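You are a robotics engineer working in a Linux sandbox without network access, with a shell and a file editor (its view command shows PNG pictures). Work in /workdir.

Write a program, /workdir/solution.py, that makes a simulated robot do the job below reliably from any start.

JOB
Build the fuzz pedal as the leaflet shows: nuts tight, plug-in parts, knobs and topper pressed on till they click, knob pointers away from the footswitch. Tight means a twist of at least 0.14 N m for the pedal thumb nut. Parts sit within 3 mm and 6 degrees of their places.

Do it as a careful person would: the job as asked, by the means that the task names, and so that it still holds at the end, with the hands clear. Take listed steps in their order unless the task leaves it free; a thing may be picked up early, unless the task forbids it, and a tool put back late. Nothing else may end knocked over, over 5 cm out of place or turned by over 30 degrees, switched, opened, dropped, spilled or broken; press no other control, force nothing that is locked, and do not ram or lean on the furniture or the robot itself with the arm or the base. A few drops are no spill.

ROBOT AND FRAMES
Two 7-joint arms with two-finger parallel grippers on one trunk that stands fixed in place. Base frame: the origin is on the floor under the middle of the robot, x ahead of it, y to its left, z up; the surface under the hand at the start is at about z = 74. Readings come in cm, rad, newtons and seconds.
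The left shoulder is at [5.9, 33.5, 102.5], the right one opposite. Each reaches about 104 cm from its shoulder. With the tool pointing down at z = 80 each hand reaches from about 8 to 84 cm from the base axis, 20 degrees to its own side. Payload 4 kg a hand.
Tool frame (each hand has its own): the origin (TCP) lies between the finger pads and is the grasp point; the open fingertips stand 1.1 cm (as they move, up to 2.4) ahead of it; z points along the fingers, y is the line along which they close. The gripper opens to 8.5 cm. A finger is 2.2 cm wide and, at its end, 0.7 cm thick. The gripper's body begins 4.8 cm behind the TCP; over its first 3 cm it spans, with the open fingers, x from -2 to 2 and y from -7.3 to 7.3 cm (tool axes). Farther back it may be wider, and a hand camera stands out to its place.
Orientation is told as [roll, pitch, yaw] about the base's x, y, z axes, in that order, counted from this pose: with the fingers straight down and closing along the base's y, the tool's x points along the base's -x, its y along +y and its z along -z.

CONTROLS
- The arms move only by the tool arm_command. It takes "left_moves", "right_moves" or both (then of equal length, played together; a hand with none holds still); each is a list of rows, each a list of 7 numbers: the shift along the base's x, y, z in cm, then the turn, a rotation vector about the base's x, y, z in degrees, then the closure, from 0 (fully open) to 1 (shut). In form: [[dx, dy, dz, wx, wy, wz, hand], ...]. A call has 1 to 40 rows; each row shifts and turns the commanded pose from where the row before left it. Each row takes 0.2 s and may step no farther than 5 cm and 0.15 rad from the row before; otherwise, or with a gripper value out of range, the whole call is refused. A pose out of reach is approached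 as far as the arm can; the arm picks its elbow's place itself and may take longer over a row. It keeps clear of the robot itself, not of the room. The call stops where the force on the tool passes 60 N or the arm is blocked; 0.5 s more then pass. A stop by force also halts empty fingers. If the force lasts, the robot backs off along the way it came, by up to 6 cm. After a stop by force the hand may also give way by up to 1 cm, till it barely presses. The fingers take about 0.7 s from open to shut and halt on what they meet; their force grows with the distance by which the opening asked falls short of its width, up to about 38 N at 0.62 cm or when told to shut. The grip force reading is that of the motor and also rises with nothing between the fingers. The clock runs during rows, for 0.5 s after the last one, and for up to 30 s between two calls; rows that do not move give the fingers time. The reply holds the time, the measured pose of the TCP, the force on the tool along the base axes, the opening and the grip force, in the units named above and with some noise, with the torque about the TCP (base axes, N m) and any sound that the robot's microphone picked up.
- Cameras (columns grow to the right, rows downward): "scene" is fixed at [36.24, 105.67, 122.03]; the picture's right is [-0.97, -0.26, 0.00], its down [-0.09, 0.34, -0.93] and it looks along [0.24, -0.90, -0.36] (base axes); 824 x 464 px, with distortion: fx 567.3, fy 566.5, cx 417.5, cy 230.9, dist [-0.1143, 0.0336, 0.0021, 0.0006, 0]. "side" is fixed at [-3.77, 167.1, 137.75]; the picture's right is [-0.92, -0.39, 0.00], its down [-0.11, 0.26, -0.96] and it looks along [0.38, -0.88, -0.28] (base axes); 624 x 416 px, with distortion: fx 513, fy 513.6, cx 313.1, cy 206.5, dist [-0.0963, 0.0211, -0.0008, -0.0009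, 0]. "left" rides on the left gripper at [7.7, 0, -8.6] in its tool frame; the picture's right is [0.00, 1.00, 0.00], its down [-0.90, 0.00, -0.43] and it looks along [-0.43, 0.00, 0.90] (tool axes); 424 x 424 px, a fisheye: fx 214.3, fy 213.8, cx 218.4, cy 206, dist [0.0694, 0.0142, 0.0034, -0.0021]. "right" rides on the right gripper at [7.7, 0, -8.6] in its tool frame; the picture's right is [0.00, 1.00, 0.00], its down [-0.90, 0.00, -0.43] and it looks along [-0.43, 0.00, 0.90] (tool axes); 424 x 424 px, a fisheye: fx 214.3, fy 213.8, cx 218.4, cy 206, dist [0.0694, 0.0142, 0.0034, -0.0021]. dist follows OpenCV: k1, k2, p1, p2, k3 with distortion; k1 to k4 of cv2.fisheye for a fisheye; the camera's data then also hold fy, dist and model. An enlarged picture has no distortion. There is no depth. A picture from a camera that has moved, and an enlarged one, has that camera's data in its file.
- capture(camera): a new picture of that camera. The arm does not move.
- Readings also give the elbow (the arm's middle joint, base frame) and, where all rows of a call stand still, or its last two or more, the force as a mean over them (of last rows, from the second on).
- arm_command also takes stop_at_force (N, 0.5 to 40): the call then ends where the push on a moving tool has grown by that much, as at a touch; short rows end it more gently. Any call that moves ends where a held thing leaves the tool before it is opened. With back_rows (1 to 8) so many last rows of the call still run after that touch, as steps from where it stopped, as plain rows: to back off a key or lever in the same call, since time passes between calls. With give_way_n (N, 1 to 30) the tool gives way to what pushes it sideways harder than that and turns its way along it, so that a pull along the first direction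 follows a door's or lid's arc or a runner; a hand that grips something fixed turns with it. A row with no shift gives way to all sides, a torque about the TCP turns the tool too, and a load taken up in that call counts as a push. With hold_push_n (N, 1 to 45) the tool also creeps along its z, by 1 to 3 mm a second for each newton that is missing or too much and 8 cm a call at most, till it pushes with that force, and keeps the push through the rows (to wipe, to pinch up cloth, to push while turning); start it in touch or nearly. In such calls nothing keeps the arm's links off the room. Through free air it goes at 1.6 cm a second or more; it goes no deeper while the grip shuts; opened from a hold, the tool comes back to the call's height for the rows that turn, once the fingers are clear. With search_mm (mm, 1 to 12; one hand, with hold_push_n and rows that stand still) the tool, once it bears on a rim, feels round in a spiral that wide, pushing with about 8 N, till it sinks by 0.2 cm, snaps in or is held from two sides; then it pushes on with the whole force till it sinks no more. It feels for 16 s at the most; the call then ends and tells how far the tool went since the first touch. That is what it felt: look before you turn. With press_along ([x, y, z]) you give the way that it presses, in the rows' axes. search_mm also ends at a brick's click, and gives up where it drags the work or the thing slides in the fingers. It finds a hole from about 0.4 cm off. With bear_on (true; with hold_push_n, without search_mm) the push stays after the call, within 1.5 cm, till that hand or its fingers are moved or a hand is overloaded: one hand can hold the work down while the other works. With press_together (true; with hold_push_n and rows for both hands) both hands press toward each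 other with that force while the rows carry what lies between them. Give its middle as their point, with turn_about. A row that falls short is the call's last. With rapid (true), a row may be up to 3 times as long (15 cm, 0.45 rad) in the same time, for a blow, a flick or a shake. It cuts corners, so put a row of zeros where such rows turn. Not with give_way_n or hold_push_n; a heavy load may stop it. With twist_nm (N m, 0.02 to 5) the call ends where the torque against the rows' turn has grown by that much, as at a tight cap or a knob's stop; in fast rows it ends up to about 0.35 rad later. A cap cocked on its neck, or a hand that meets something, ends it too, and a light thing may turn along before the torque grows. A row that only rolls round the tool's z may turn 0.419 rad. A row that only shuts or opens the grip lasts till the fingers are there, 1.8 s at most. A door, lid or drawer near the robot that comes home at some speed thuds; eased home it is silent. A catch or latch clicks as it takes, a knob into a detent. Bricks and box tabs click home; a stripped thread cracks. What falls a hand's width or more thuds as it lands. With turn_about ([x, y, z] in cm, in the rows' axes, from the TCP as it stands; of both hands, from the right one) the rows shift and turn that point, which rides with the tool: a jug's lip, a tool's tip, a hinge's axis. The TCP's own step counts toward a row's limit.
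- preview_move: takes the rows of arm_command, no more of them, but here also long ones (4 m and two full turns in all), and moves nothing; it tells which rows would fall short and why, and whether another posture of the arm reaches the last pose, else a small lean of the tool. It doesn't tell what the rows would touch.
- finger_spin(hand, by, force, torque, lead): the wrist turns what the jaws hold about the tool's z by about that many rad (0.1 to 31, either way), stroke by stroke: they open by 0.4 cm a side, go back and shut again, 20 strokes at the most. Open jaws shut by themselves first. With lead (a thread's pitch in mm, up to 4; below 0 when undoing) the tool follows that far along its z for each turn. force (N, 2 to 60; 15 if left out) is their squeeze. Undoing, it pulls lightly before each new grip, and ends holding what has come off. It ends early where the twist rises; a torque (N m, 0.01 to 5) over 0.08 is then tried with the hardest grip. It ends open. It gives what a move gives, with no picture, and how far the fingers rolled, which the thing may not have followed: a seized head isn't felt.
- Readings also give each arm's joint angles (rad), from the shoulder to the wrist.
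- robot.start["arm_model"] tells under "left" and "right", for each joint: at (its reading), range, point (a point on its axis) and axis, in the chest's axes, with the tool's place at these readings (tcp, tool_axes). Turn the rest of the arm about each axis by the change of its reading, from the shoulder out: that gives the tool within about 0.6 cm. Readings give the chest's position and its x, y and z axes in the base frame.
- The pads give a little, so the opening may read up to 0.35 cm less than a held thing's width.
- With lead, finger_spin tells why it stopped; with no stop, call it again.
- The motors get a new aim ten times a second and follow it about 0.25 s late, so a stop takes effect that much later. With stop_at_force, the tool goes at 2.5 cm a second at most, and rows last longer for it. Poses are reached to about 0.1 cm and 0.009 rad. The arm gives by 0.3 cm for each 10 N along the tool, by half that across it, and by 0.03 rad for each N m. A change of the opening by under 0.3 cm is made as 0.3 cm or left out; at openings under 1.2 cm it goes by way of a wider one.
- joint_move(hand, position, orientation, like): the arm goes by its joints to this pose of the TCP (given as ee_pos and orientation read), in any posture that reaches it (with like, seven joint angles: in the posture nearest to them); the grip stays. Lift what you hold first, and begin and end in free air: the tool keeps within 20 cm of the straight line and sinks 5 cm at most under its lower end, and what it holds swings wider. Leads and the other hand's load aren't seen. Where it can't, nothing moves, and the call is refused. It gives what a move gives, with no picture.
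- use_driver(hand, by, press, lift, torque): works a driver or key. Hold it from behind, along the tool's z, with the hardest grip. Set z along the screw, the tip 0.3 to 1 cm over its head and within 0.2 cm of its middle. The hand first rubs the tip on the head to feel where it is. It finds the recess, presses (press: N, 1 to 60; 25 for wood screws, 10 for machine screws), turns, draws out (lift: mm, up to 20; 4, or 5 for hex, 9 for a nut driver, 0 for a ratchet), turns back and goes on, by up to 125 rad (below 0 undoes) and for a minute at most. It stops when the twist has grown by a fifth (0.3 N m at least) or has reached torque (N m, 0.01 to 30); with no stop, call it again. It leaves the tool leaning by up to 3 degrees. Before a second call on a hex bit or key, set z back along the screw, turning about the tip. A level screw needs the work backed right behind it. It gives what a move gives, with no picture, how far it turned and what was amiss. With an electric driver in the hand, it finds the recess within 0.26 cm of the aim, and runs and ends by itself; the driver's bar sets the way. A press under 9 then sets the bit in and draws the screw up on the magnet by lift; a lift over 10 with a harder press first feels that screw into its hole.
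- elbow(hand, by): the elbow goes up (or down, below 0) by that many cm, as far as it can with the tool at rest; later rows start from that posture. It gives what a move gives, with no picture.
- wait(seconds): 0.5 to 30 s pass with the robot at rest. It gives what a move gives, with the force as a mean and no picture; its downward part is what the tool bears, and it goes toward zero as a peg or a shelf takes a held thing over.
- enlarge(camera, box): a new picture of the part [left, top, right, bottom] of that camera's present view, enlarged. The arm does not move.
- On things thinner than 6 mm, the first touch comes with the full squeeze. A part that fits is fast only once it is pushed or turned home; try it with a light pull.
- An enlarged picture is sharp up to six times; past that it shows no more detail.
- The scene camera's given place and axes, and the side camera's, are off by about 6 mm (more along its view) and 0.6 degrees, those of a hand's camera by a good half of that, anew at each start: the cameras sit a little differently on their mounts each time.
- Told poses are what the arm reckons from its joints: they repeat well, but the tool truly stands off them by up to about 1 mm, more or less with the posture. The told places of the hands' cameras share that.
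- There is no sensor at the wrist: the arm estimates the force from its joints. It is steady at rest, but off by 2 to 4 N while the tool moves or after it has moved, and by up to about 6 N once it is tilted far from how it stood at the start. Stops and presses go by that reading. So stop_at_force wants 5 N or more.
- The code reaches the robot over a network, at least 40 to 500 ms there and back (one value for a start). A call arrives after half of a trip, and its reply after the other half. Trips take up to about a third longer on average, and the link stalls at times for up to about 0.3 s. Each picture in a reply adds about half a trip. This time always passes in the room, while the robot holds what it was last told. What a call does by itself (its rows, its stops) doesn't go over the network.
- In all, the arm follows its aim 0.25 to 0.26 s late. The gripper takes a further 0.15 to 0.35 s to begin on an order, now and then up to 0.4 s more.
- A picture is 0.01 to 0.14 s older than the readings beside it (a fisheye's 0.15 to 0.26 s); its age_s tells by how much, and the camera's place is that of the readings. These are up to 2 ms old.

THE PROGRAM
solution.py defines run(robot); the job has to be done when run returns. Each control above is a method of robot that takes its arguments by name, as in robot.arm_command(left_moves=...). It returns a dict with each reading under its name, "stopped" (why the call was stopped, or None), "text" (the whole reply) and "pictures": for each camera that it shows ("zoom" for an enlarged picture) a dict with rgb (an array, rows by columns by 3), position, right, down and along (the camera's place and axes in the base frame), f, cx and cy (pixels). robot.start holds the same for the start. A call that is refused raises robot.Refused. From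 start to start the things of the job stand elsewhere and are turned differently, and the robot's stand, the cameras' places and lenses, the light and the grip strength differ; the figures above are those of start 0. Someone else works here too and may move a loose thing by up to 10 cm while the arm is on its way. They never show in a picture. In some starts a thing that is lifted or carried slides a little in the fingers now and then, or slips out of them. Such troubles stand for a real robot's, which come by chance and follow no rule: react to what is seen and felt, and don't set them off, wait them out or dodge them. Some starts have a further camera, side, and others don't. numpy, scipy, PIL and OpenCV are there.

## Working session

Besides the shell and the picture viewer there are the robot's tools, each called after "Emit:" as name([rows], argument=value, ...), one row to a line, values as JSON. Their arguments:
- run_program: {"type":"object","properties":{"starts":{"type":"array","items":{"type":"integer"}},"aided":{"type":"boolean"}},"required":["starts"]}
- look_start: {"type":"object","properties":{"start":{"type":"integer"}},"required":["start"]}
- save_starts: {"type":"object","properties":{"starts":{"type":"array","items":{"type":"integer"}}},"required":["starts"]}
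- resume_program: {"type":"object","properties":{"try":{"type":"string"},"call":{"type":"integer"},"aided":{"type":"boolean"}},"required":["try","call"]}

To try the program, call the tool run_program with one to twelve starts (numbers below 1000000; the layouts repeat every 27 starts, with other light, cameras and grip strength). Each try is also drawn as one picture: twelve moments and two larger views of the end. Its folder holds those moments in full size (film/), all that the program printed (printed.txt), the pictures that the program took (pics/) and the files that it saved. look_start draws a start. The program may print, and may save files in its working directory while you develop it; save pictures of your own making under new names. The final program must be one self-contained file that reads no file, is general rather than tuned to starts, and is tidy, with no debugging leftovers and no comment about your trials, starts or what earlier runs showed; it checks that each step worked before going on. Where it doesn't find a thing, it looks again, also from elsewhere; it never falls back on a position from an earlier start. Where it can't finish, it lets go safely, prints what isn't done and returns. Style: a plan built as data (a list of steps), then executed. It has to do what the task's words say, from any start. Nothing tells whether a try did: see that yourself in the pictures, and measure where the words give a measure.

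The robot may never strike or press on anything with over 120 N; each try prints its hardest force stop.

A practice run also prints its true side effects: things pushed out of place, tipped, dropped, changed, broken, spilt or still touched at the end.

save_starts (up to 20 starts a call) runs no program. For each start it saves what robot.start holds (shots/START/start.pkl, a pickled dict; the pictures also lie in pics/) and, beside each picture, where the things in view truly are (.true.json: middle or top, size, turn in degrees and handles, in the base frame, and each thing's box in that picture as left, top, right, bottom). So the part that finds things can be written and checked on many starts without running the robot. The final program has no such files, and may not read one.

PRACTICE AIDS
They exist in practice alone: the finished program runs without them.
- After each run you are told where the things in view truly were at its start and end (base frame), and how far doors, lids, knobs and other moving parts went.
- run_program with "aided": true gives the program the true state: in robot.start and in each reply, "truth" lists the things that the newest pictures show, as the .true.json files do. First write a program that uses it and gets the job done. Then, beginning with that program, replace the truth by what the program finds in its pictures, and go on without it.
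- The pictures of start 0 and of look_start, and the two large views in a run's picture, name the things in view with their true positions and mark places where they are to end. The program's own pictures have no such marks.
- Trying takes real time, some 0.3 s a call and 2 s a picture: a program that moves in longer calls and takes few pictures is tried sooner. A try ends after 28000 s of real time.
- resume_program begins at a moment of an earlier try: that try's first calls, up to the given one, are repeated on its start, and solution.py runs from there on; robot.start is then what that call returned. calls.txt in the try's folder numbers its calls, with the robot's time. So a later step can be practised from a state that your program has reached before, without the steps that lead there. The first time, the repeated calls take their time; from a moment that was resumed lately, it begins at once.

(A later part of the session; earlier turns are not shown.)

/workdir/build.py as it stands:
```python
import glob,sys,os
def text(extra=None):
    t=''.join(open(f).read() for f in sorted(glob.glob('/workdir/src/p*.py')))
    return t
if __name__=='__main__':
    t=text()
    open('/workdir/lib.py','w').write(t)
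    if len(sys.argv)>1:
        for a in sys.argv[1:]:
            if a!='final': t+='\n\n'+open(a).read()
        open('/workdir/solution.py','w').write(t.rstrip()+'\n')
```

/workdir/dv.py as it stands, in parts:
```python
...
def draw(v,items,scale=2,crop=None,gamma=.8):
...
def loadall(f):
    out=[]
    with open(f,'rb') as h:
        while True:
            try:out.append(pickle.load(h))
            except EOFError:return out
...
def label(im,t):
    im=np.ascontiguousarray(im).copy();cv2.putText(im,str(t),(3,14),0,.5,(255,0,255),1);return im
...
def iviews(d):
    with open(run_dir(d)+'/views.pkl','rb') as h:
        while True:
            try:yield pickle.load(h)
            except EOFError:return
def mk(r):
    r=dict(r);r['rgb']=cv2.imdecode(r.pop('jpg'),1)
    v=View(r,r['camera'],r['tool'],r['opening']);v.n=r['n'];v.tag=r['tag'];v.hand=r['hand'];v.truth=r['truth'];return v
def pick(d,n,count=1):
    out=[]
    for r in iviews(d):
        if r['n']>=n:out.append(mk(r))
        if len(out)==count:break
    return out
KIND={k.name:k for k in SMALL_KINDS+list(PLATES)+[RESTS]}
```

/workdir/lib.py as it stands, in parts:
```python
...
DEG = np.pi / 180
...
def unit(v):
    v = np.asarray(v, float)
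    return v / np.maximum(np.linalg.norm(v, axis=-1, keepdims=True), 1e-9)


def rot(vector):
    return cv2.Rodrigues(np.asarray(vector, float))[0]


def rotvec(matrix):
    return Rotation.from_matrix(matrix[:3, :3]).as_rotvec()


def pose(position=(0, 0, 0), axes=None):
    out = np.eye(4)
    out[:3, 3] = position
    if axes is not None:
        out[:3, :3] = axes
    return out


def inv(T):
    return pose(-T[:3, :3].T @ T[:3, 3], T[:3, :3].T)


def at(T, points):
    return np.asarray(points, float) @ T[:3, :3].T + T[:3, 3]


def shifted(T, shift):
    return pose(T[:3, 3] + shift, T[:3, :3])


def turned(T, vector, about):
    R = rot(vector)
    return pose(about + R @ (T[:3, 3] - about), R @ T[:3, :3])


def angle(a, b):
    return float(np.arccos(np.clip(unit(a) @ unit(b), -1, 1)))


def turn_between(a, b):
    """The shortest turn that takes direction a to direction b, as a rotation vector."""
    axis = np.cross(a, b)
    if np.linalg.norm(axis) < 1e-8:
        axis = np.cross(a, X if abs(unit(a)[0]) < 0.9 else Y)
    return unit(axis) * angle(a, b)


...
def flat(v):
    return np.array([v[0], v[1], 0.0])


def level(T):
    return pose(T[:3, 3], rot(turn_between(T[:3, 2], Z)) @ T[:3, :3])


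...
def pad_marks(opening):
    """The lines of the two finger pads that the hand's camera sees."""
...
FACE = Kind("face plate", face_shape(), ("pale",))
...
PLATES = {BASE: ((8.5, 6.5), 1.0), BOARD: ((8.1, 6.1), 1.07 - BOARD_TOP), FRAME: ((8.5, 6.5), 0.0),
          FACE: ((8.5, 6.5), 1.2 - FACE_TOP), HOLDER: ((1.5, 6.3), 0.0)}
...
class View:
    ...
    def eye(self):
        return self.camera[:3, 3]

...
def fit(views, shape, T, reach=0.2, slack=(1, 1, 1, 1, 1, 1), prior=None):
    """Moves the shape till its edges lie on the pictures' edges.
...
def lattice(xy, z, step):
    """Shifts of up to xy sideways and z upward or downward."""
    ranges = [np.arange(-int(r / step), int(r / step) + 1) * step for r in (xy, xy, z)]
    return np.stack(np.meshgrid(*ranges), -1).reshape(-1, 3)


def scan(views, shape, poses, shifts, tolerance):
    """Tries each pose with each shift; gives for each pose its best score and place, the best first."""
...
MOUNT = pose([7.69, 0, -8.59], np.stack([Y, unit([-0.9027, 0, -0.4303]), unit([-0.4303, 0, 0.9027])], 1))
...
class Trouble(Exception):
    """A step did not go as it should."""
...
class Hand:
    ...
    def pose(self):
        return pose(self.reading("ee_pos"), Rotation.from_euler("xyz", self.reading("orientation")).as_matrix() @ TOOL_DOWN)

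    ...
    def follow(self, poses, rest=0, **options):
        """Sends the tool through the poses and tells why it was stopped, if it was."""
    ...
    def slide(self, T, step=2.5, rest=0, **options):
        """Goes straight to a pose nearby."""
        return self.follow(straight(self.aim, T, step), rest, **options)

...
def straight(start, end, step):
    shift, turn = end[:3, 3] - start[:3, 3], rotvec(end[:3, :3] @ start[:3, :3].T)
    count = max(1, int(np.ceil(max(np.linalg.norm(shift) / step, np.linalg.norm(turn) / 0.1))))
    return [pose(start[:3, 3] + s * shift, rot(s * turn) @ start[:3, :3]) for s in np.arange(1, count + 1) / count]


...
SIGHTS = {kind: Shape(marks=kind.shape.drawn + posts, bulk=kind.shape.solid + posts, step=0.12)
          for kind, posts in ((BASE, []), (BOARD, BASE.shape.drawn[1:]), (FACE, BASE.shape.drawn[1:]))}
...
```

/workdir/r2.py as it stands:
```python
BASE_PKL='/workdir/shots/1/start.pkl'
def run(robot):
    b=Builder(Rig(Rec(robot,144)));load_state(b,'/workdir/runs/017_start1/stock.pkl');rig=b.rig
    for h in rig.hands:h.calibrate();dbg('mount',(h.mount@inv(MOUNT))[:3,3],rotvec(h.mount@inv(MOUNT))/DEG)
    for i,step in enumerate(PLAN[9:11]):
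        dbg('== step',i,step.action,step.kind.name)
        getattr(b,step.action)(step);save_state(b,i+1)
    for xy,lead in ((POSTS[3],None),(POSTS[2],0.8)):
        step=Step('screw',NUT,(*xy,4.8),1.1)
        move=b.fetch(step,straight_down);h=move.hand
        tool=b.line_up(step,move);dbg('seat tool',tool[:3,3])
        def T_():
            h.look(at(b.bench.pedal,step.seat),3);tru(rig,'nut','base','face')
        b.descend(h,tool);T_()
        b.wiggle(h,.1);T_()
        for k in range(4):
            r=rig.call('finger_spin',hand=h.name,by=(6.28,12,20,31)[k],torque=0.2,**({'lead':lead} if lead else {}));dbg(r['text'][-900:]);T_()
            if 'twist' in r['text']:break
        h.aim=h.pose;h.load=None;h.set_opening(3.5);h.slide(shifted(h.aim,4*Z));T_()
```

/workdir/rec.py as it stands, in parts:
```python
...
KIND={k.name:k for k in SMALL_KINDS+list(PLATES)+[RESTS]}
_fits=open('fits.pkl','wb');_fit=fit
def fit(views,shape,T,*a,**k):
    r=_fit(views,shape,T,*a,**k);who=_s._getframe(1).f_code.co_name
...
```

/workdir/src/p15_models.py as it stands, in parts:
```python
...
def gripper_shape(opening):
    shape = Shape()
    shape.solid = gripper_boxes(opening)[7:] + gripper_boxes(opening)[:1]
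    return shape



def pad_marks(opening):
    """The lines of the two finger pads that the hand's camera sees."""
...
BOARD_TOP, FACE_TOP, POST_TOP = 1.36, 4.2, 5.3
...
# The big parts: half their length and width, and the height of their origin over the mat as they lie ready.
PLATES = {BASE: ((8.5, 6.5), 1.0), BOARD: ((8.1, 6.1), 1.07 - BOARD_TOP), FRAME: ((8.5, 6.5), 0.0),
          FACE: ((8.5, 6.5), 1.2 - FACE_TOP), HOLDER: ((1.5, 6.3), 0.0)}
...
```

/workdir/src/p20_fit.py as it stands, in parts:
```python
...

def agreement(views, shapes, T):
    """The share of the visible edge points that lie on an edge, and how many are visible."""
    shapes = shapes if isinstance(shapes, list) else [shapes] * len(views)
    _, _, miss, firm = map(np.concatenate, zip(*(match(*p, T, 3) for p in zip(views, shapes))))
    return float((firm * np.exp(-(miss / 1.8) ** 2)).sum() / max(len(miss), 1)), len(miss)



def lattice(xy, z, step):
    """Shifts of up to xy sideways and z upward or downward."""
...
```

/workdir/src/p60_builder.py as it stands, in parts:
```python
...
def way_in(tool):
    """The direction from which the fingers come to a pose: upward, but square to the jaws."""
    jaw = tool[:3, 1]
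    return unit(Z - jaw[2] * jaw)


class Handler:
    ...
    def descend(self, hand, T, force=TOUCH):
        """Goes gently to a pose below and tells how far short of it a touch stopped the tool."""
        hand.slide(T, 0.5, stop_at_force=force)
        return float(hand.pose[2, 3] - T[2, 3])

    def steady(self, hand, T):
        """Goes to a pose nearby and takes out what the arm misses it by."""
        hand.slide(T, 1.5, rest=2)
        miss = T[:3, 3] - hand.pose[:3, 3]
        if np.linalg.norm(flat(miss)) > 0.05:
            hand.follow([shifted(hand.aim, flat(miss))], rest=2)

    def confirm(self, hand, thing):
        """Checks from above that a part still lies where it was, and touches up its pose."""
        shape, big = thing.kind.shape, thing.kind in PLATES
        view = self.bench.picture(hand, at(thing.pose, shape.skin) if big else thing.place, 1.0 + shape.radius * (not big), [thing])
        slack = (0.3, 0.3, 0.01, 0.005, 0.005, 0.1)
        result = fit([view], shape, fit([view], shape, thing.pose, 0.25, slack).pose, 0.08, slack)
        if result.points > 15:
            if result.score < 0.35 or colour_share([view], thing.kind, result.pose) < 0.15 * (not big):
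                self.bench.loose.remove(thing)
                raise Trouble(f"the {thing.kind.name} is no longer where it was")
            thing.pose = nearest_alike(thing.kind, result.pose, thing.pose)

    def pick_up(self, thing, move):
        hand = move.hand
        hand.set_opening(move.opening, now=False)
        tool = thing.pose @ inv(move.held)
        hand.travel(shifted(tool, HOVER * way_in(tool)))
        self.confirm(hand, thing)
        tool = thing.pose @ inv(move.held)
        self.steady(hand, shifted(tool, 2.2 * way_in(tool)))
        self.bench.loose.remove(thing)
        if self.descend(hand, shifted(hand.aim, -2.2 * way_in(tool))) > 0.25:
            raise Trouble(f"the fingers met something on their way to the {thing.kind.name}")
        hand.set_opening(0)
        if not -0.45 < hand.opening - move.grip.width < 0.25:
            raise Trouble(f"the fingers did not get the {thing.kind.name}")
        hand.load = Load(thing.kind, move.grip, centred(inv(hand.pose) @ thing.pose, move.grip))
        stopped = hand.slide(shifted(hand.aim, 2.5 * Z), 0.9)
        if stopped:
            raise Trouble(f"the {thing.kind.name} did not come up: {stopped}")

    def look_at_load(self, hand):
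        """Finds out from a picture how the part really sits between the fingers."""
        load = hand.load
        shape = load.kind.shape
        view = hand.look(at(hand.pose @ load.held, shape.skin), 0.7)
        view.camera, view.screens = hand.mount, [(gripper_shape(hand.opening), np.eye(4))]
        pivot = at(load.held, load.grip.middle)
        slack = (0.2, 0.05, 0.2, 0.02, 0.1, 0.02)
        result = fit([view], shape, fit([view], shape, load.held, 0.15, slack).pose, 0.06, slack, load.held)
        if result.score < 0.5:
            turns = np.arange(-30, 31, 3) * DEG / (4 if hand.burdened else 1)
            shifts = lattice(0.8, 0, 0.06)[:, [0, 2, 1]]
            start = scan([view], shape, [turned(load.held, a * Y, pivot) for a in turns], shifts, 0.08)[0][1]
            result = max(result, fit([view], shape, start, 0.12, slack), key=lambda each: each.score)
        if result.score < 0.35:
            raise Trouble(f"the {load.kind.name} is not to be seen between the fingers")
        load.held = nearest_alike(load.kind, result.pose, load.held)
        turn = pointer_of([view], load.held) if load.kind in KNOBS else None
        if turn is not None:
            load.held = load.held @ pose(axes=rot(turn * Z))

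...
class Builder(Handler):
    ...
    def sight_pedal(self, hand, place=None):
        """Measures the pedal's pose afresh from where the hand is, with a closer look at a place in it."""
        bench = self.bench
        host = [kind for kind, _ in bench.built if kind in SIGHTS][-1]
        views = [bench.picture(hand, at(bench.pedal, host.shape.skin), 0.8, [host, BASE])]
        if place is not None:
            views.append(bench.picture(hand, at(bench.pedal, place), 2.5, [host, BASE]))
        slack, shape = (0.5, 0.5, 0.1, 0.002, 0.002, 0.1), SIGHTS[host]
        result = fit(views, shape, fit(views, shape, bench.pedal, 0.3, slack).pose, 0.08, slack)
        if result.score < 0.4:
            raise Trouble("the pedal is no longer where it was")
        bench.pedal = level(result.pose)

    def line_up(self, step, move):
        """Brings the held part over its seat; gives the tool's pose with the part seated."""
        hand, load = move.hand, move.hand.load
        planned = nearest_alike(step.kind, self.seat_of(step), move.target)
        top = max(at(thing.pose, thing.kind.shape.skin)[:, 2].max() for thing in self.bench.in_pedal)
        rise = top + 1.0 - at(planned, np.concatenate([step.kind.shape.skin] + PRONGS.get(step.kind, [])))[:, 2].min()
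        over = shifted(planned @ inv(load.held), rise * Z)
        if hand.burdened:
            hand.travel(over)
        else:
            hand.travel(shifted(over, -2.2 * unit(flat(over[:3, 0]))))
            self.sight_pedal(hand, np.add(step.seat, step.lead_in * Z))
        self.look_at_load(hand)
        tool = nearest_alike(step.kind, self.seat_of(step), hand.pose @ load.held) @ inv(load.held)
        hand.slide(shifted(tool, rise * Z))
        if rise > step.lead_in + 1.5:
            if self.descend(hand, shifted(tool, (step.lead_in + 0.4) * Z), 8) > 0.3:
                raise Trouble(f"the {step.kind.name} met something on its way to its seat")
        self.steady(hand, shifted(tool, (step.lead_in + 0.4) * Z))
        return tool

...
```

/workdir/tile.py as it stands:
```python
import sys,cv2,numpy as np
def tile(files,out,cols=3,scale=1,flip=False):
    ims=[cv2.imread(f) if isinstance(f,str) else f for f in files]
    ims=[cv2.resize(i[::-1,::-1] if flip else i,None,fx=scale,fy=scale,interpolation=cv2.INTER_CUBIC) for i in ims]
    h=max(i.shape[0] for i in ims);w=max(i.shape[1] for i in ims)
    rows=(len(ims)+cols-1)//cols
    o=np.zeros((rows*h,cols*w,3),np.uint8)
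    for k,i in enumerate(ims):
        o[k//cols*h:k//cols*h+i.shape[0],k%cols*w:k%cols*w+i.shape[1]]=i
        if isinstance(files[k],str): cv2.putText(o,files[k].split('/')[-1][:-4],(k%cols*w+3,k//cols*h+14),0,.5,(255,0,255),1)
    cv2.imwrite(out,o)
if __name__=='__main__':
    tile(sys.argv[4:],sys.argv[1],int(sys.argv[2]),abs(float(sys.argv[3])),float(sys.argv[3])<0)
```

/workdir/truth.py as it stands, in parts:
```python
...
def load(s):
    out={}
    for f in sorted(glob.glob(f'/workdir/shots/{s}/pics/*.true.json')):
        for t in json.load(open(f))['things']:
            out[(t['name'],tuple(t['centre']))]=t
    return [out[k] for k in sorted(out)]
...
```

```bash
cd /workdir && cat runs/020_start1/dev.txt | grep -v "set_opening<cal\|calibrate\|follow" | cut -c1-170 | head -60
cat > fv.py <<'EOF'
"""python3 fv.py rundir n1 n2 ...: draws the logged fits on their views"""
from dv import *
import sys
d='runs/'+sys.argv[1];ns=[int(a) for a in sys.argv[2:]]
F=loadall(d+'/fits.pkl');ims=[]
for r in iviews(d):
    if r['n'] in ns:
        v=mk(r);fs=[f for f in F if v.n in f['n']];items=[]
        if fs:
            f=fs[-1];sh=SIGHTS[KIND[f['shape'][2:]]] if f['shape'].startswith('S:') else KIND[f['shape']].shape
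            items=[(sh,v.tool@f['T'] if f['tool'] else f['T'])]
        ims.append(label(draw(v,items,1.5),f'{v.n} {v.tag}'))
tile(ims,'pics/a.png',min(3,len(ims)),1)
EOF
```

```text
mount [-0.315 -0.055 -0.408] [-0.04  -0.051 -0.042]
mount [ 0.451  0.007 -0.565] [ 0.23   0.356 -0.338]
== step 0 lay wall frame
  159 t341 travel<fetch r [75.3  -6.35 84.24] F [-0.8 -0.3  0.6] w 1.28 
  160 fit sight_pedal S:base 0.79 n216 d [ 0.001  0.102 -0.035] r [ 0.   0.  -0.2] at [ 72.609 -12.492  76.261]
  160 fit sight_pedal S:base 0.79 n216 d [-0.    -0.005 -0.019] r [ 0. -0. -0.] at [ 72.609 -12.498  76.242]
PICK wall frame [ 73.557 -30.102  75.104] t0 r c0.6 0/15>0/15 (-0.15,1.05) w0.25 -> [ 72.609 -12.595  76.296] t0
  161 t345 travel<pick_up r [ 76.27 -23.89  83.67] F [-1.1  1.1  0.9] w 1.28 
  162 fit confirm wall frame 0.79 n240 d [-0.026  0.04  -0.001] r [ 0. -0.  0.] at [ 73.531 -30.062  75.103]
  162 fit confirm wall frame 0.80 n240 d [-0.     0.001 -0.   ] r [ 0. -0. -0.] at [ 73.531 -30.062  75.103]
  163 t347 steady<pick_up r [ 76.23 -23.84  81.9 ] F [-0.5  0.4  1.9] w 1.28 
  164 t349 steady<pick_up r [ 76.37 -23.66  81.82] F [-0.8  0.4  1.5] w 1.28 
  165 t350 descend<pick_up r [ 76.36 -23.69  79.67] F [-0.5 -0.3  2.7] w 1.28 
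  166 t352 set_opening<pick_up r [ 76.35 -23.7   79.68] F [-0.4  0.   2.6] w 0.29 
  167 t353 pick_up<_rpick r [ 76.33 -23.69  82.17] F [-1.   0.4 -1. ] w 0.29 
  168 t357 travel<line_up r [75.35 -6.24 87.16] F [-0.9  0.3 -2.7] w 0.29 
  169 fit look_at_load wall frame 0.89 n192 d [-0.047 -0.006  0.124] r [-0.1  0.2 -0. ] at [-3.935  6.369  3.821]
  169 fit look_at_load wall frame 0.89 n192 d [-0. -0.  0.] r [-0. -0. -0.] at [-3.935  6.369  3.821]
  170 t359 line_up<lay r [75.37 -6.23 87.2 ] F [-0.9  0.2 -3.1] w 0.29 
  171 t361 descend<line_up r [75.39 -6.34 82.67] F [-0.7  1.   0.2] w 0.29 
  172 t363 steady<line_up r [75.39 -6.32 82.71] F [-0.9  1.   0.4] w 0.29 
  173 t364 steady<line_up r [75.35 -6.09 82.74] F [ 0.5  0.1 -0.8] w 0.29 
  174 t366 descend<work_in r [75.4  -6.06 80.91] F [-0.7 -0.2 -0.4] w 0.29 
  175 t367 set_opening<let_go r [75.39 -6.14 80.94] F [-0.2  0.5  0.2] w 1.28 
  176 t368 let_go<lay r [75.43 -6.12 83.41] F [-0.2  0.  -0.7] w 1.28 
STATE 1 call 176 real 72 cpu 2
== step 1 lay face plate
  177 t374 travel<fetch r [ 45.71 -45.52 100.46] F [-1.5  0.3  0.6] w 1.28 
  178 t379 travel<fetch l [ 72.7 -12.   87.6] F [ 0.5  1.4 -1.4] w 1.68 
  179 fit sight_pedal S:base 0.77 n100 d [ 0.035 -0.057  0.   ] r [-0.  0.  0.] at [ 72.644 -12.554  76.242]
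  179 fit sight_pedal S:base 0.77 n100 d [ 0.015 -0.002 -0.   ] r [-0.  0. -0.] at [ 72.659 -12.556  76.242]
PICK face plate [73.968 20.479 72.359] t0 l c0.9 -90/14>-90/14 (0.00,1.05) w0.70 -> [ 72.609 -12.498  76.242] t0
  180 t383 travel<pick_up l [72.54 20.89 83.64] F [ 0.4 -0.4  0.5] w 1.63 
  181 fit confirm face plate 0.66 n229 d [-0.012 -0.017 -0.   ] r [-0.   0.  -0.1] at [73.957 20.462 72.359]
  181 fit confirm face plate 0.66 n229 d [ 0.    -0.001 -0.   ] r [-0.  0. -0.] at [73.957 20.461 72.359]
  182 t385 steady<pick_up l [73.24 20.87 81.89] F [-0.9  0.6  0.4] w 1.63 
  183 t386 steady<pick_up l [73.12 20.9  81.9 ] F [-0.6  1.   0. ] w 1.68 
  184 t388 descend<pick_up l [73.87 20.84 79.84] F [-0.9  0.3  0.3] w 1.68 
  185 t390 set_opening<pick_up l [73.88 20.84 79.88] F [-1.1  0.1  0.3] w 0.8 
  186 t391 pick_up<_rpick l [73.87 20.88 82.29] F [-0.2 -0.5 -2. ] w 0.8 
  187 t396 travel<line_up l [ 72.61 -12.    86.03] F [ 0.2  0.3 -2.1] w 0.8 
  188 fit look_at_load face plate 0.60 n205 d [ 0.001 -0.008 -0.03 ] r [ 0.1 -0.  -0.4] at [-1.434  2.6    6.911]
  188 fit look_at_load face plate 0.60 n205 d [-0.    -0.     0.001] r [ 0. -0.  0.] at [-1.434  2.6    6.912]
  189 t398 line_up<lay l [ 72.61 -11.99  85.96] F [ 0.1  0.5 -1.5] w 0.8 
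  190 t399 steady<line_up l [ 72.61 -12.02  86.01] F [ 0.1  0.3 -1.5] w 0.8 
  191 t400 steady<line_up l [ 72.66 -12.24  86.  ] F [ 1.1  1.4 -3.4] w 0.8 
  192 t402 descend<work_in l [ 72.66 -12.24  85.22] F [-1.1  1.3 -1.6] w 0.8 stopped in row 3 (left hand): FORCE
  193 t406 wiggle<work_in l [ 72.79 -12.29  85.18] F [-1.1  0.6  4.4] w 0.8 
  194 t407 descend<work_in l [ 72.81 -12.29  85.16] F [0.2 0.2 0. ] w 0.8 stopped in row 3 (left hand): FORCE
  195 t411 wiggle<work_in l [ 72.74 -12.29  85.14] F [0.8 0.6 4.4] w 0.8 
  196 t412 descend<work_in l [ 72.7  -12.29  85.14] F [-0.5  1.7  0.7] w 0.8 stopped in row 3 (left hand): FORCE
  197 t416 wiggle<work_in l [ 72.75 -12.22  85.1 ] F [-0.4  2.   4. ] w 0.8 
  198 t418 descend<work_in l [ 72.75 -12.2   85.09] F [-0.9  1.3  1.8] w 0.8 stopped in row 3 (left hand): FORCE
  199 t422 wiggle<work_in l [ 72.7  -12.25  85.06] F [-2.7  2.1  5.1] w 0.8 
  200 t423 descend<work_in l [ 72.72 -12.27  85.05] F [-0.3  1.1  1.7] w 0.8 stopped in row 3 (left hand): FORCE
  201 t427 wiggle<work_in l [ 72.68 -12.25  85.01] F [-1.   1.   5.1] w 0.8 
  202 t428 descend<work_in l [ 72.72 -12.25  84.99] F [-1.   1.1  1.1] w 0.8 stopped in row 3 (left hand): FORCE
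  203 t432 wiggle<work_in l [ 72.68 -12.18  84.98] F [-1.2  0.9  4. ] w 0.8 
```

```bash
cd /workdir && python3 fv.py 020_start1 179 181 188 && python3 -c "
import pickle,numpy as np
from dv import *
S=pickle.load(open('runs/017_start1/stock.pkl','rb'))
for m in S['mounts']:print((m@inv(MOUNT))[:3,3],rotvec(m@inv(MOUNT))/DEG)
print(S['pedal'][:3,3],S['mat'][:3,3])
for n,T,a in S['loose']:print(n,T[:3,3])
"
```

```text
[-0.334 -0.051 -0.706] [-0.007 -0.016 -0.052]
[ 0.466  0.009 -0.586] [ 0.231  0.33  -0.338]
[ 72.609 -12.595  76.296] [ 69.017 -10.009  75.108]
circuit board [73.94   4.506 75.113]
wall frame [ 73.557 -30.102  75.104]
face plate [73.968 20.479 72.359]
thumb nut [59.134  7.679 76.045]
black knob [ 90.84  -34.501  74.908]
battery [ 82.834 -45.713  75.923]
red knob [ 67.03  -47.708  76.008]
thumb nut [ 60.655 -12.149  75.708]
thumb nut [56.045 12.823 75.708]
module [ 51.897 -24.023  75.132]
thumb nut [53.104  0.668 75.708]
teal knob [ 54.339 -49.29   74.908]
spacer [59.233 33.083 74.608]
spacer [72.438 37.842 74.914]
topper [ 87.971 -34.553  74.608]
transistor [56.698 -4.278 75.618]
spacer [54.172 18.189 75.708]
transistor [ 54.803 -34.036  75.618]
spacer [53.98  -7.55  75.708]
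```

View /workdir/pics/a.png

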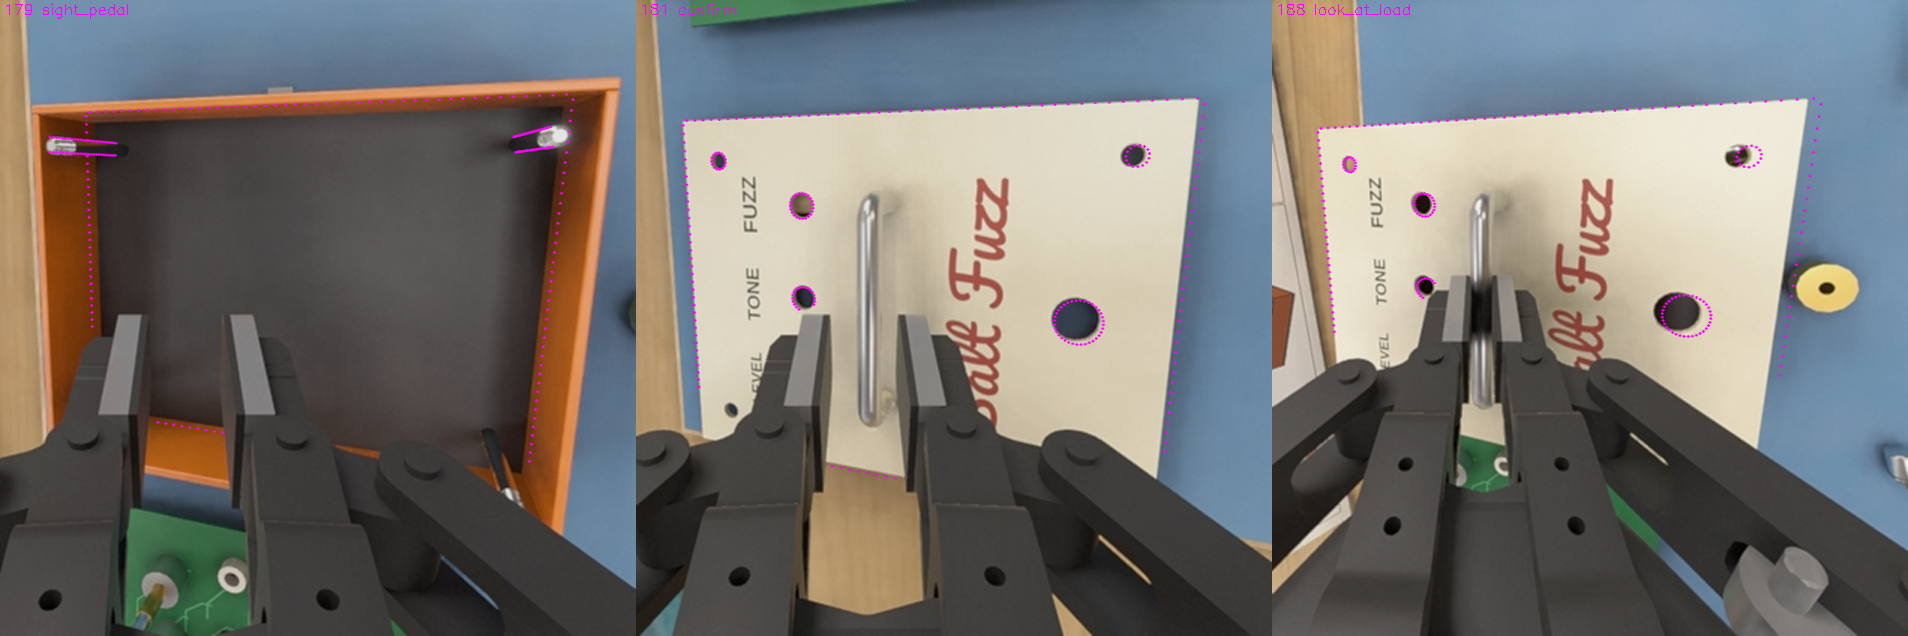

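```bash
cd /workdir && cat > t21.py <<'EOF'
from dv import *
import sys
def calib(views):
    toward=unit(MOUNT[:3,3])
    for v in views:v.camera,v.screens=MOUNT,[]
    pads=[pad_marks(v.opening) for v in views]
    depths=[pose(d*toward) for d in np.arange(-1.4,1.4,0.08)]
    start=scan(views,pads,depths,lattice(1.1,0,0.04)@rot(turn_between(Z,toward)).T,0.05)[0][1]
    fits=[fit(views,pads,shifted(start,d*Z),0.12,(0.5,0.5,0.5,0.012,0.012,0.012),np.eye(4)) for d in np.arange(-0.6,0.61,0.15)]
    r=max(fits,key=lambda e:e.score);return inv(r.pose)@MOUNT,r.score
out={}
for s in (0,1,2,3,4,5,7,8):
    d=f'runs/017_start{s}';S=pickle.load(open(d+'/stock.pkl','rb'));R=list(iviews(d))
    truth={t['name']+str(t['centre']):t for r in R for t in r['truth'] or []}.values()
    for k,h in enumerate(('left','right')):
        cv=[mk(r) for r in R if r['hand']==h and r['tag']=='calibrate'][-2:]
        M,sc=calib(cv);E=[]
        for n,place,fits in S['fits']:
            if not fits or fits[0][2]<.6 or fits[0][0] not in('spacer','thumb nut','battery'):continue
            V=[mk(r) for r in R if r['n']>=n][:3] if 0 else [mk(r) for r in [q for q in R if q['n']>=n][:3]]
            if V[0].hand!=h:continue
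            for v in V:v.camera=v.tool@M
            kind=KIND[fits[0][0]];T=fits[0][1];T=V[0].tool@M@inv(S['mounts'][k])@inv(V[0].tool)@T
            f=fit(V,kind.shape,fit(V,kind.shape,T,.15).pose,.06)
            t=min(truth,key=lambda t:np.linalg.norm(np.array(t['centre'])-f.pose[:3,3]))
            if t['tilt'] in(0,180):
                z={'spacer':.6,'thumb nut':.6,'battery':.85}[kind.name]+(75.1 if t['centre'][2]>75.4 else 74)
                E.append(f.pose[:3,3]-[*t['centre'][:2],z])
        E=np.array(E);F=M@inv(MOUNT);out[s,h]=M
        print(s,h,'%.2f'%sc,F[:3,3],(rotvec(F)/DEG).round(2),'old z %.2f'%(S['mounts'][k]@inv(MOUNT))[2,3],len(E),E.mean(0) if len(E) else '',E.std(0) if len(E) else '',flush=True)
pickle.dump(out,open('mounts.pkl','wb'))
EOF
python3 t21.py
```

```text
0 left 0.89 [-0.159  0.28  -0.273] [-0.07 -0.26  0.06] old z -0.27 4 [-0.055 -0.082  0.012] [0.025 0.009 0.034]
0 right 0.86 [ 0.095  0.042 -0.529] [-0.11  0.03 -0.09] old z -0.53 4 [0.097 0.    0.032] [0.011 0.02  0.013]
1 left 0.93 [-0.333 -0.052 -0.38 ] [-0.04  0.08 -0.03] old z -0.71 6 [ 0.029 -0.048 -0.027] [0.011 0.016 0.027]
1 right 0.94 [ 0.466  0.009 -0.586] [ 0.23  0.33 -0.34] old z -0.59 3 [ 0.055 -0.075 -0.003] [0.022 0.038 0.014]
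2 left 0.90 [-0.375  0.244  0.144] [ 0.19 -0.08 -0.21] old z 0.14 7 [-0.012 -0.028  0.021] [0.011 0.009 0.027]
2 right 0.91 [-0.185 -0.166 -0.348] [0.2  0.04 0.29] old z -0.35 1 [ 0.044  0.015 -0.032] [0. 0. 0.]
3 left 0.89 [ 0.175  0.157 -0.205] [-0.3   0.04 -0.17] old z -0.20 8 [ 0.087  0.01  -0.045] [0.013 0.011 0.035]
3 right 0.94 [-0.083  0.28   0.368] [-0.38  0.37  0.2 ] old z 0.37 1 [ 0.013  0.003 -0.061] [0. 0. 0.]
4 left 0.94 [-0.179 -0.068 -0.403] [-0.1  -0.01  0.02] old z -0.40 8 [-0.056  0.044 -0.041] [0.018 0.017 0.03 ]
4 right 0.92 [-0.323 -0.023 -0.249] [ 0.45 -0.15  0.03] old z -0.62 1 [ 0.001 -0.042 -0.027] [0. 0. 0.]
5 left 0.94 [-0.439  0.355  0.496] [-0.17  0.14 -0.02] old z 0.50 5 [ 0.05  -0.101  0.02 ] [0.013 0.038 0.026]
5 right 0.91 [ 0.176 -0.261 -0.195] [ 0.1   0.05 -0.16] old z -0.19 3 [-0.034 -0.021 -0.013] [0.008 0.005 0.029]
7 left 0.93 [-0.333 -0.064  0.911] [0.33 0.08 0.35] old z 0.91 5 [-0.005 -0.044  0.019] [0.018 0.008 0.004]
7 right 0.83 [0.074 0.336 0.275] [-0.43  0.22  0.05] old z 0.28 1 [-0.107  0.024 -0.005] [0. 0. 0.]
8 left 0.85 [-0.276  0.174  0.634] [-0.05  0.08 -0.09] old z 0.63 5 [ 0.    -0.014 -0.007] [0.012 0.024 0.027]
8 right 0.94 [-0.152 -0.078  0.277] [ 0.11 -0.04 -0.4 ] old z 0.28 3 [ 0.039 -0.004  0.005] [0.002 0.002 0.02 ]
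```

```bash
cd /workdir && python3 -c "
from dv import *
for s in (0,2,3,5,7,8):
    S=pickle.load(open(f'runs/017_start{s}/stock.pkl','rb'))
    print(s,'mat %.2f'%S['mat'][2,3],'pedal',S['pedal'][:3,3],[(n[:5],round(T[2,3],2),round(angle(T[:3,2],Z)/DEG,1)) for n,T,a in S['loose'] if KIND[n] in PLATES])
"
cat > t22.py <<'EOF'
from dv import *
d='runs/020_start1';F=loadall(d+'/fits.pkl')
for n in (181,188):
    v=pick(d,n)[0];f=[f for f in F if n in f['n']][-1];T=v.tool@f['T'] if f['tool'] else f['T']
    for reach in(.25,.5):
      for dz in (0,-.3):
        sl=(1,1,1,.05,.05,.1)
        r=fit([v],FACE.shape,fit([v],FACE.shape,shifted(T,dz*Z),reach,sl).pose,.08,sl);print(n,reach,dz,'%.2f'%r.score,r.pose[:3,3],rotvec(r.pose)/DEG)
EOF
python3 t22.py
```

```text
0 mat 75.10 pedal [72.478 -2.61  76.308] [('circu', np.float64(74.73), 0.2), ('wall ', np.float64(75.14), 0.5), ('face ', np.float64(72.14), 0.6)]
2 mat 75.09 pedal [72.533 -2.49  76.158] [('circu', np.float64(74.82), 0.1), ('wall ', np.float64(75.06), 0.2), ('face ', np.float64(71.89), 0.5)]
3 mat 75.10 pedal [72.533 -7.452 76.27 ] [('circu', np.float64(74.79), 0.5), ('wall ', np.float64(75.09), 0.2), ('face ', np.float64(71.95), 0.3)]
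5 mat 75.10 pedal [72.585 -2.587 76.242] [('circu', np.float64(74.86), 0.2), ('wall ', np.float64(74.97), 0.4), ('face ', np.float64(72.04), 0.6)]
7 mat 75.10 pedal [72.501 -2.537 76.33 ] [('circu', np.float64(74.77), 0.2), ('wall ', np.float64(74.92), 0.5), ('face ', np.float64(72.09), 0.3)]
8 mat 75.09 pedal [72.563 -7.475 76.347] [('circu', np.float64(74.85), 0.2), ('wall ', np.float64(75.13), 0.3), ('face ', np.float64(72.04), 0.4)]
181 0.25 0 0.97 [74.076 20.437 72.166] [-0.031 -0.876 -0.039]
181 0.25 -0.3 0.97 [74.076 20.437 72.166] [-0.031 -0.879 -0.039]
181 0.5 0 0.97 [74.076 20.437 72.166] [-0.031 -0.877 -0.039]
181 0.5 -0.3 0.97 [74.076 20.437 72.166] [-0.031 -0.878 -0.039]
188 0.25 0 0.64 [ 72.732 -12.385  78.487] [-0.216  0.603  0.116]
188 0.25 -0.3 0.65 [ 72.729 -12.385  78.488] [-0.216  0.566  0.121]
188 0.5 0 0.89 [ 72.853 -12.396  78.324] [-0.029  0.058  0.25 ]
188 0.5 -0.3 0.89 [ 72.853 -12.396  78.323] [-0.032  0.054  0.25 ]
```

```bash
cd /workdir && python3 - <<'EOF'
p='/workdir/src/p20_fit.py';s=open(p).read()
s=s.replace('''def agreement(views''','''def refit(views, shape, T, reaches, slack):
    """The best of several fits near a known pose, each begun with another reach."""
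    fits = [fit(views, shape, fit(views, shape, T, reach, slack).pose, 0.07, slack, T) for reach in reaches]
    return max(fits, key=lambda result: result.score)


def agreement(views''')
s=s.replace("len(miss)\n\n\n\ndef lattice","len(miss)\n\n\ndef lattice")
open(p,'w').write(s)
p='/workdir/src/p15_models.py';s=open(p).read()
s=s.replace("BASE: ((8.5, 6.5), 1.0)","BASE: ((8.5, 6.5), 1.08)").replace("return shape\n\n\n\ndef pad_marks","return shape\n\n\ndef pad_marks")
open(p,'w').write(s)
p='/workdir/src/p60_builder.py';s=open(p).read()
s=s.replace('''        slack = (0.3, 0.3, 0.01, 0.005, 0.005, 0.1)
        result = fit([view], shape, fit([view], shape, thing.pose, 0.25, slack).pose, 0.08, slack)
''','''        slack = (1, 1, 0.5, 0.05, 0.05, 0.1) if big else (0.3, 0.3, 0.01, 0.005, 0.005, 0.1)
        result = refit([view], shape, thing.pose, (0.25, 0.5, 0.8) if big else (0.15, 0.35), slack)
''')
s=s.replace('''        slack = (0.2, 0.05, 0.2, 0.02, 0.1, 0.02)
        result = fit([view], shape, fit([view], shape, load.held, 0.15, slack).pose, 0.06, slack, load.held)
''','''        slack = (1, 1, 1, 0.1, 0.1, 0.1) if hand.burdened else (0.2, 0.05, 0.2, 0.02, 0.1, 0.02)
        result = refit([view], shape, load.held, (0.25, 0.5, 0.8) if hand.burdened else (0.12, 0.25), slack)
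''')
s=s.replace('''        slack, shape = (0.5, 0.5, 0.1, 0.002, 0.002, 0.1), SIGHTS[host]
        result = fit(views, shape, fit(views, shape, bench.pedal, 0.3, slack).pose, 0.08, slack)
        if result.score < 0.4:
            raise Trouble("the pedal is no longer where it was")
        bench.pedal = level(result.pose)
''','''        result = refit(views, SIGHTS[host], bench.pedal, (0.2, 0.4, 0.7), (0.5, 0.5, 0.1, 0.004, 0.004, 0.1))
        if result.score < 0.4:
            raise Trouble("the pedal is no longer where it was")
        anchor = at(result.pose, POST_TOP * Z if place is None else place)
        bench.pedal = turned(result.pose, turn_between(result.pose[:3, 2], Z), anchor)
''')
s=s.replace('''        """Goes to a pose nearby and takes out what the arm misses it by."""
        hand.slide(T, 1.5, rest=2)
        miss = T[:3, 3] - hand.pose[:3, 3]
        if np.linalg.norm(flat(miss)) > 0.05:
            hand.follow([shifted(hand.aim, flat(miss))], rest=2)
''','''        """Comes down to a pose nearby, and does so again, allowing for the miss, till it is met well."""
        aim = T
        for _ in range(tries):
            hand.follow(straight(hand.aim, shifted(aim, 0.8 * Z), 1.5) + [shifted(aim, z * Z) for z in (0.8, 0.4, 0)], rest=2)
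            miss = T[:3, 3] - hand.pose[:3, 3]
            if np.linalg.norm(flat(miss)) < within:
                break
            aim = shifted(hand.aim, 0.8 * flat(miss))
''').replace("def steady(self, hand, T):","def steady(self, hand, T, within=0.05, tries=3):")
s=s.replace("self.steady(hand, shifted(tool, 2.2 * way_in(tool)))","self.steady(hand, shifted(tool, 2.2 * way_in(tool)), 0.09, 2)")
s=s.replace('''        if rise > step.lead_in + 1.5:
            if self.descend(hand, shifted(tool, (step.lead_in + 0.4) * Z), 8) > 0.3:''','''        if rise > step.lead_in + 2:
            if self.descend(hand, shifted(tool, (step.lead_in + 1.2) * Z), 8) > 0.3:''')
open(p,'w').write(s)
p='/workdir/rec.py';s=open(p).read()
s=s.replace('''_fits=open('fits.pkl','wb');_fit=fit
def fit(views''','''_fits=open('fits.pkl','wb');_fit=refit
def refit(views''')
open(p,'w').write(s)
EOF
sed -i 's/    for i,step in enumerate(PLAN\[9:11\]):/    for t in b.bench.loose:\n        if t.kind is NUT:t.pose[2,3]=75.7\n    for i,step in enumerate(PLAN[9:11]):/' r2.py; python3 build.py rec.py r2.py
```

```text
(no output)
```

Emit:
resume_program(try="017_start1", call=144, aided=true)

```text
start 1: the program ran to its end; ended at 682 s after 109 calls; force stops 0; side effects: none; picture: runs/021_start1/film.png
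truly, at the start (base frame, cm): pedal base middle [72.5, -12.5, 78.3], turned -90.0 degrees; board spacer middle [72.5, 37.9, 74.6], turned 140.0 degrees; board spacer middle [59.3, 33.1, 74.6], turned -89.0 degrees; board spacer middle [54.3, 18.2, 75.7], turned -134.0 degrees; board spacer middle [53.9, -7.5, 75.7], turned 99.0 degrees; fuzz circuit board middle [74.0, 4.5, 78.3], turned -90.0 degrees; block battery middle [82.8, -45.6, 75.9], turned -105.0 degrees; pedal wall frame middle [73.5, -30.0, 77.1], turned -90.0 degrees; pedal face plate middle [74.0, 20.5, 77.3], turned -90.0 degrees; germanium transistor middle [56.5, -4.0, 75.6], turned 19.0 degrees; germanium transistor middle [54.6, -34.2, 75.6], turned -17.0 degrees; clipping module middle [51.7, -24.2, 75.1], turned 146.0 degrees; pedal thumb nut middle [59.2, 7.7, 75.7], turned 26.0 degrees; pedal thumb nut middle [60.6, -12.1, 75.7], turned -37.0 degrees; pedal thumb nut middle [56.2, 12.8, 75.7], turned 131.0 degrees; pedal thumb nut middle [53.2, 0.6, 75.7], turned -53.0 degrees
truly, at the end (base frame, cm): pedal base middle [72.5, -12.5, 78.3], turned -90.0 degrees; board spacer middle [72.5, 37.9, 74.6], turned 140.0 degrees; board spacer middle [59.3, 33.1, 74.6], turned -89.0 degrees; board spacer middle [54.3, 18.2, 75.7], turned -134.0 degrees; board spacer middle [53.9, -7.5, 75.7], turned 99.0 degrees; fuzz circuit board middle [74.0, 4.5, 78.3], turned -90.0 degrees; block battery middle [82.8, -45.6, 75.9], turned -105.0 degrees; pedal wall frame middle [72.6, -12.3, 78.2], turned -90.0 degrees; pedal face plate middle [72.6, -12.6, 81.6], turned -90.0 degrees; germanium transistor middle [56.5, -4.0, 75.6], turned 19.0 degrees; germanium transistor middle [54.6, -34.2, 75.6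], turned -17.0 degrees; clipping module middle [51.6, -24.2, 75.1], turned 146.0 degrees; pedal thumb nut middle [59.2, 7.7, 75.7], turned 26.0 degrees; pedal thumb nut middle [63.0, -22.1, 75.7], turned -74.0 degrees; pedal thumb nut middle [56.2, 12.8, 75.7], turned 131.0 degrees; pedal thumb nut middle [65.5, -7.5, 81.2], turned -11.0 degrees
```

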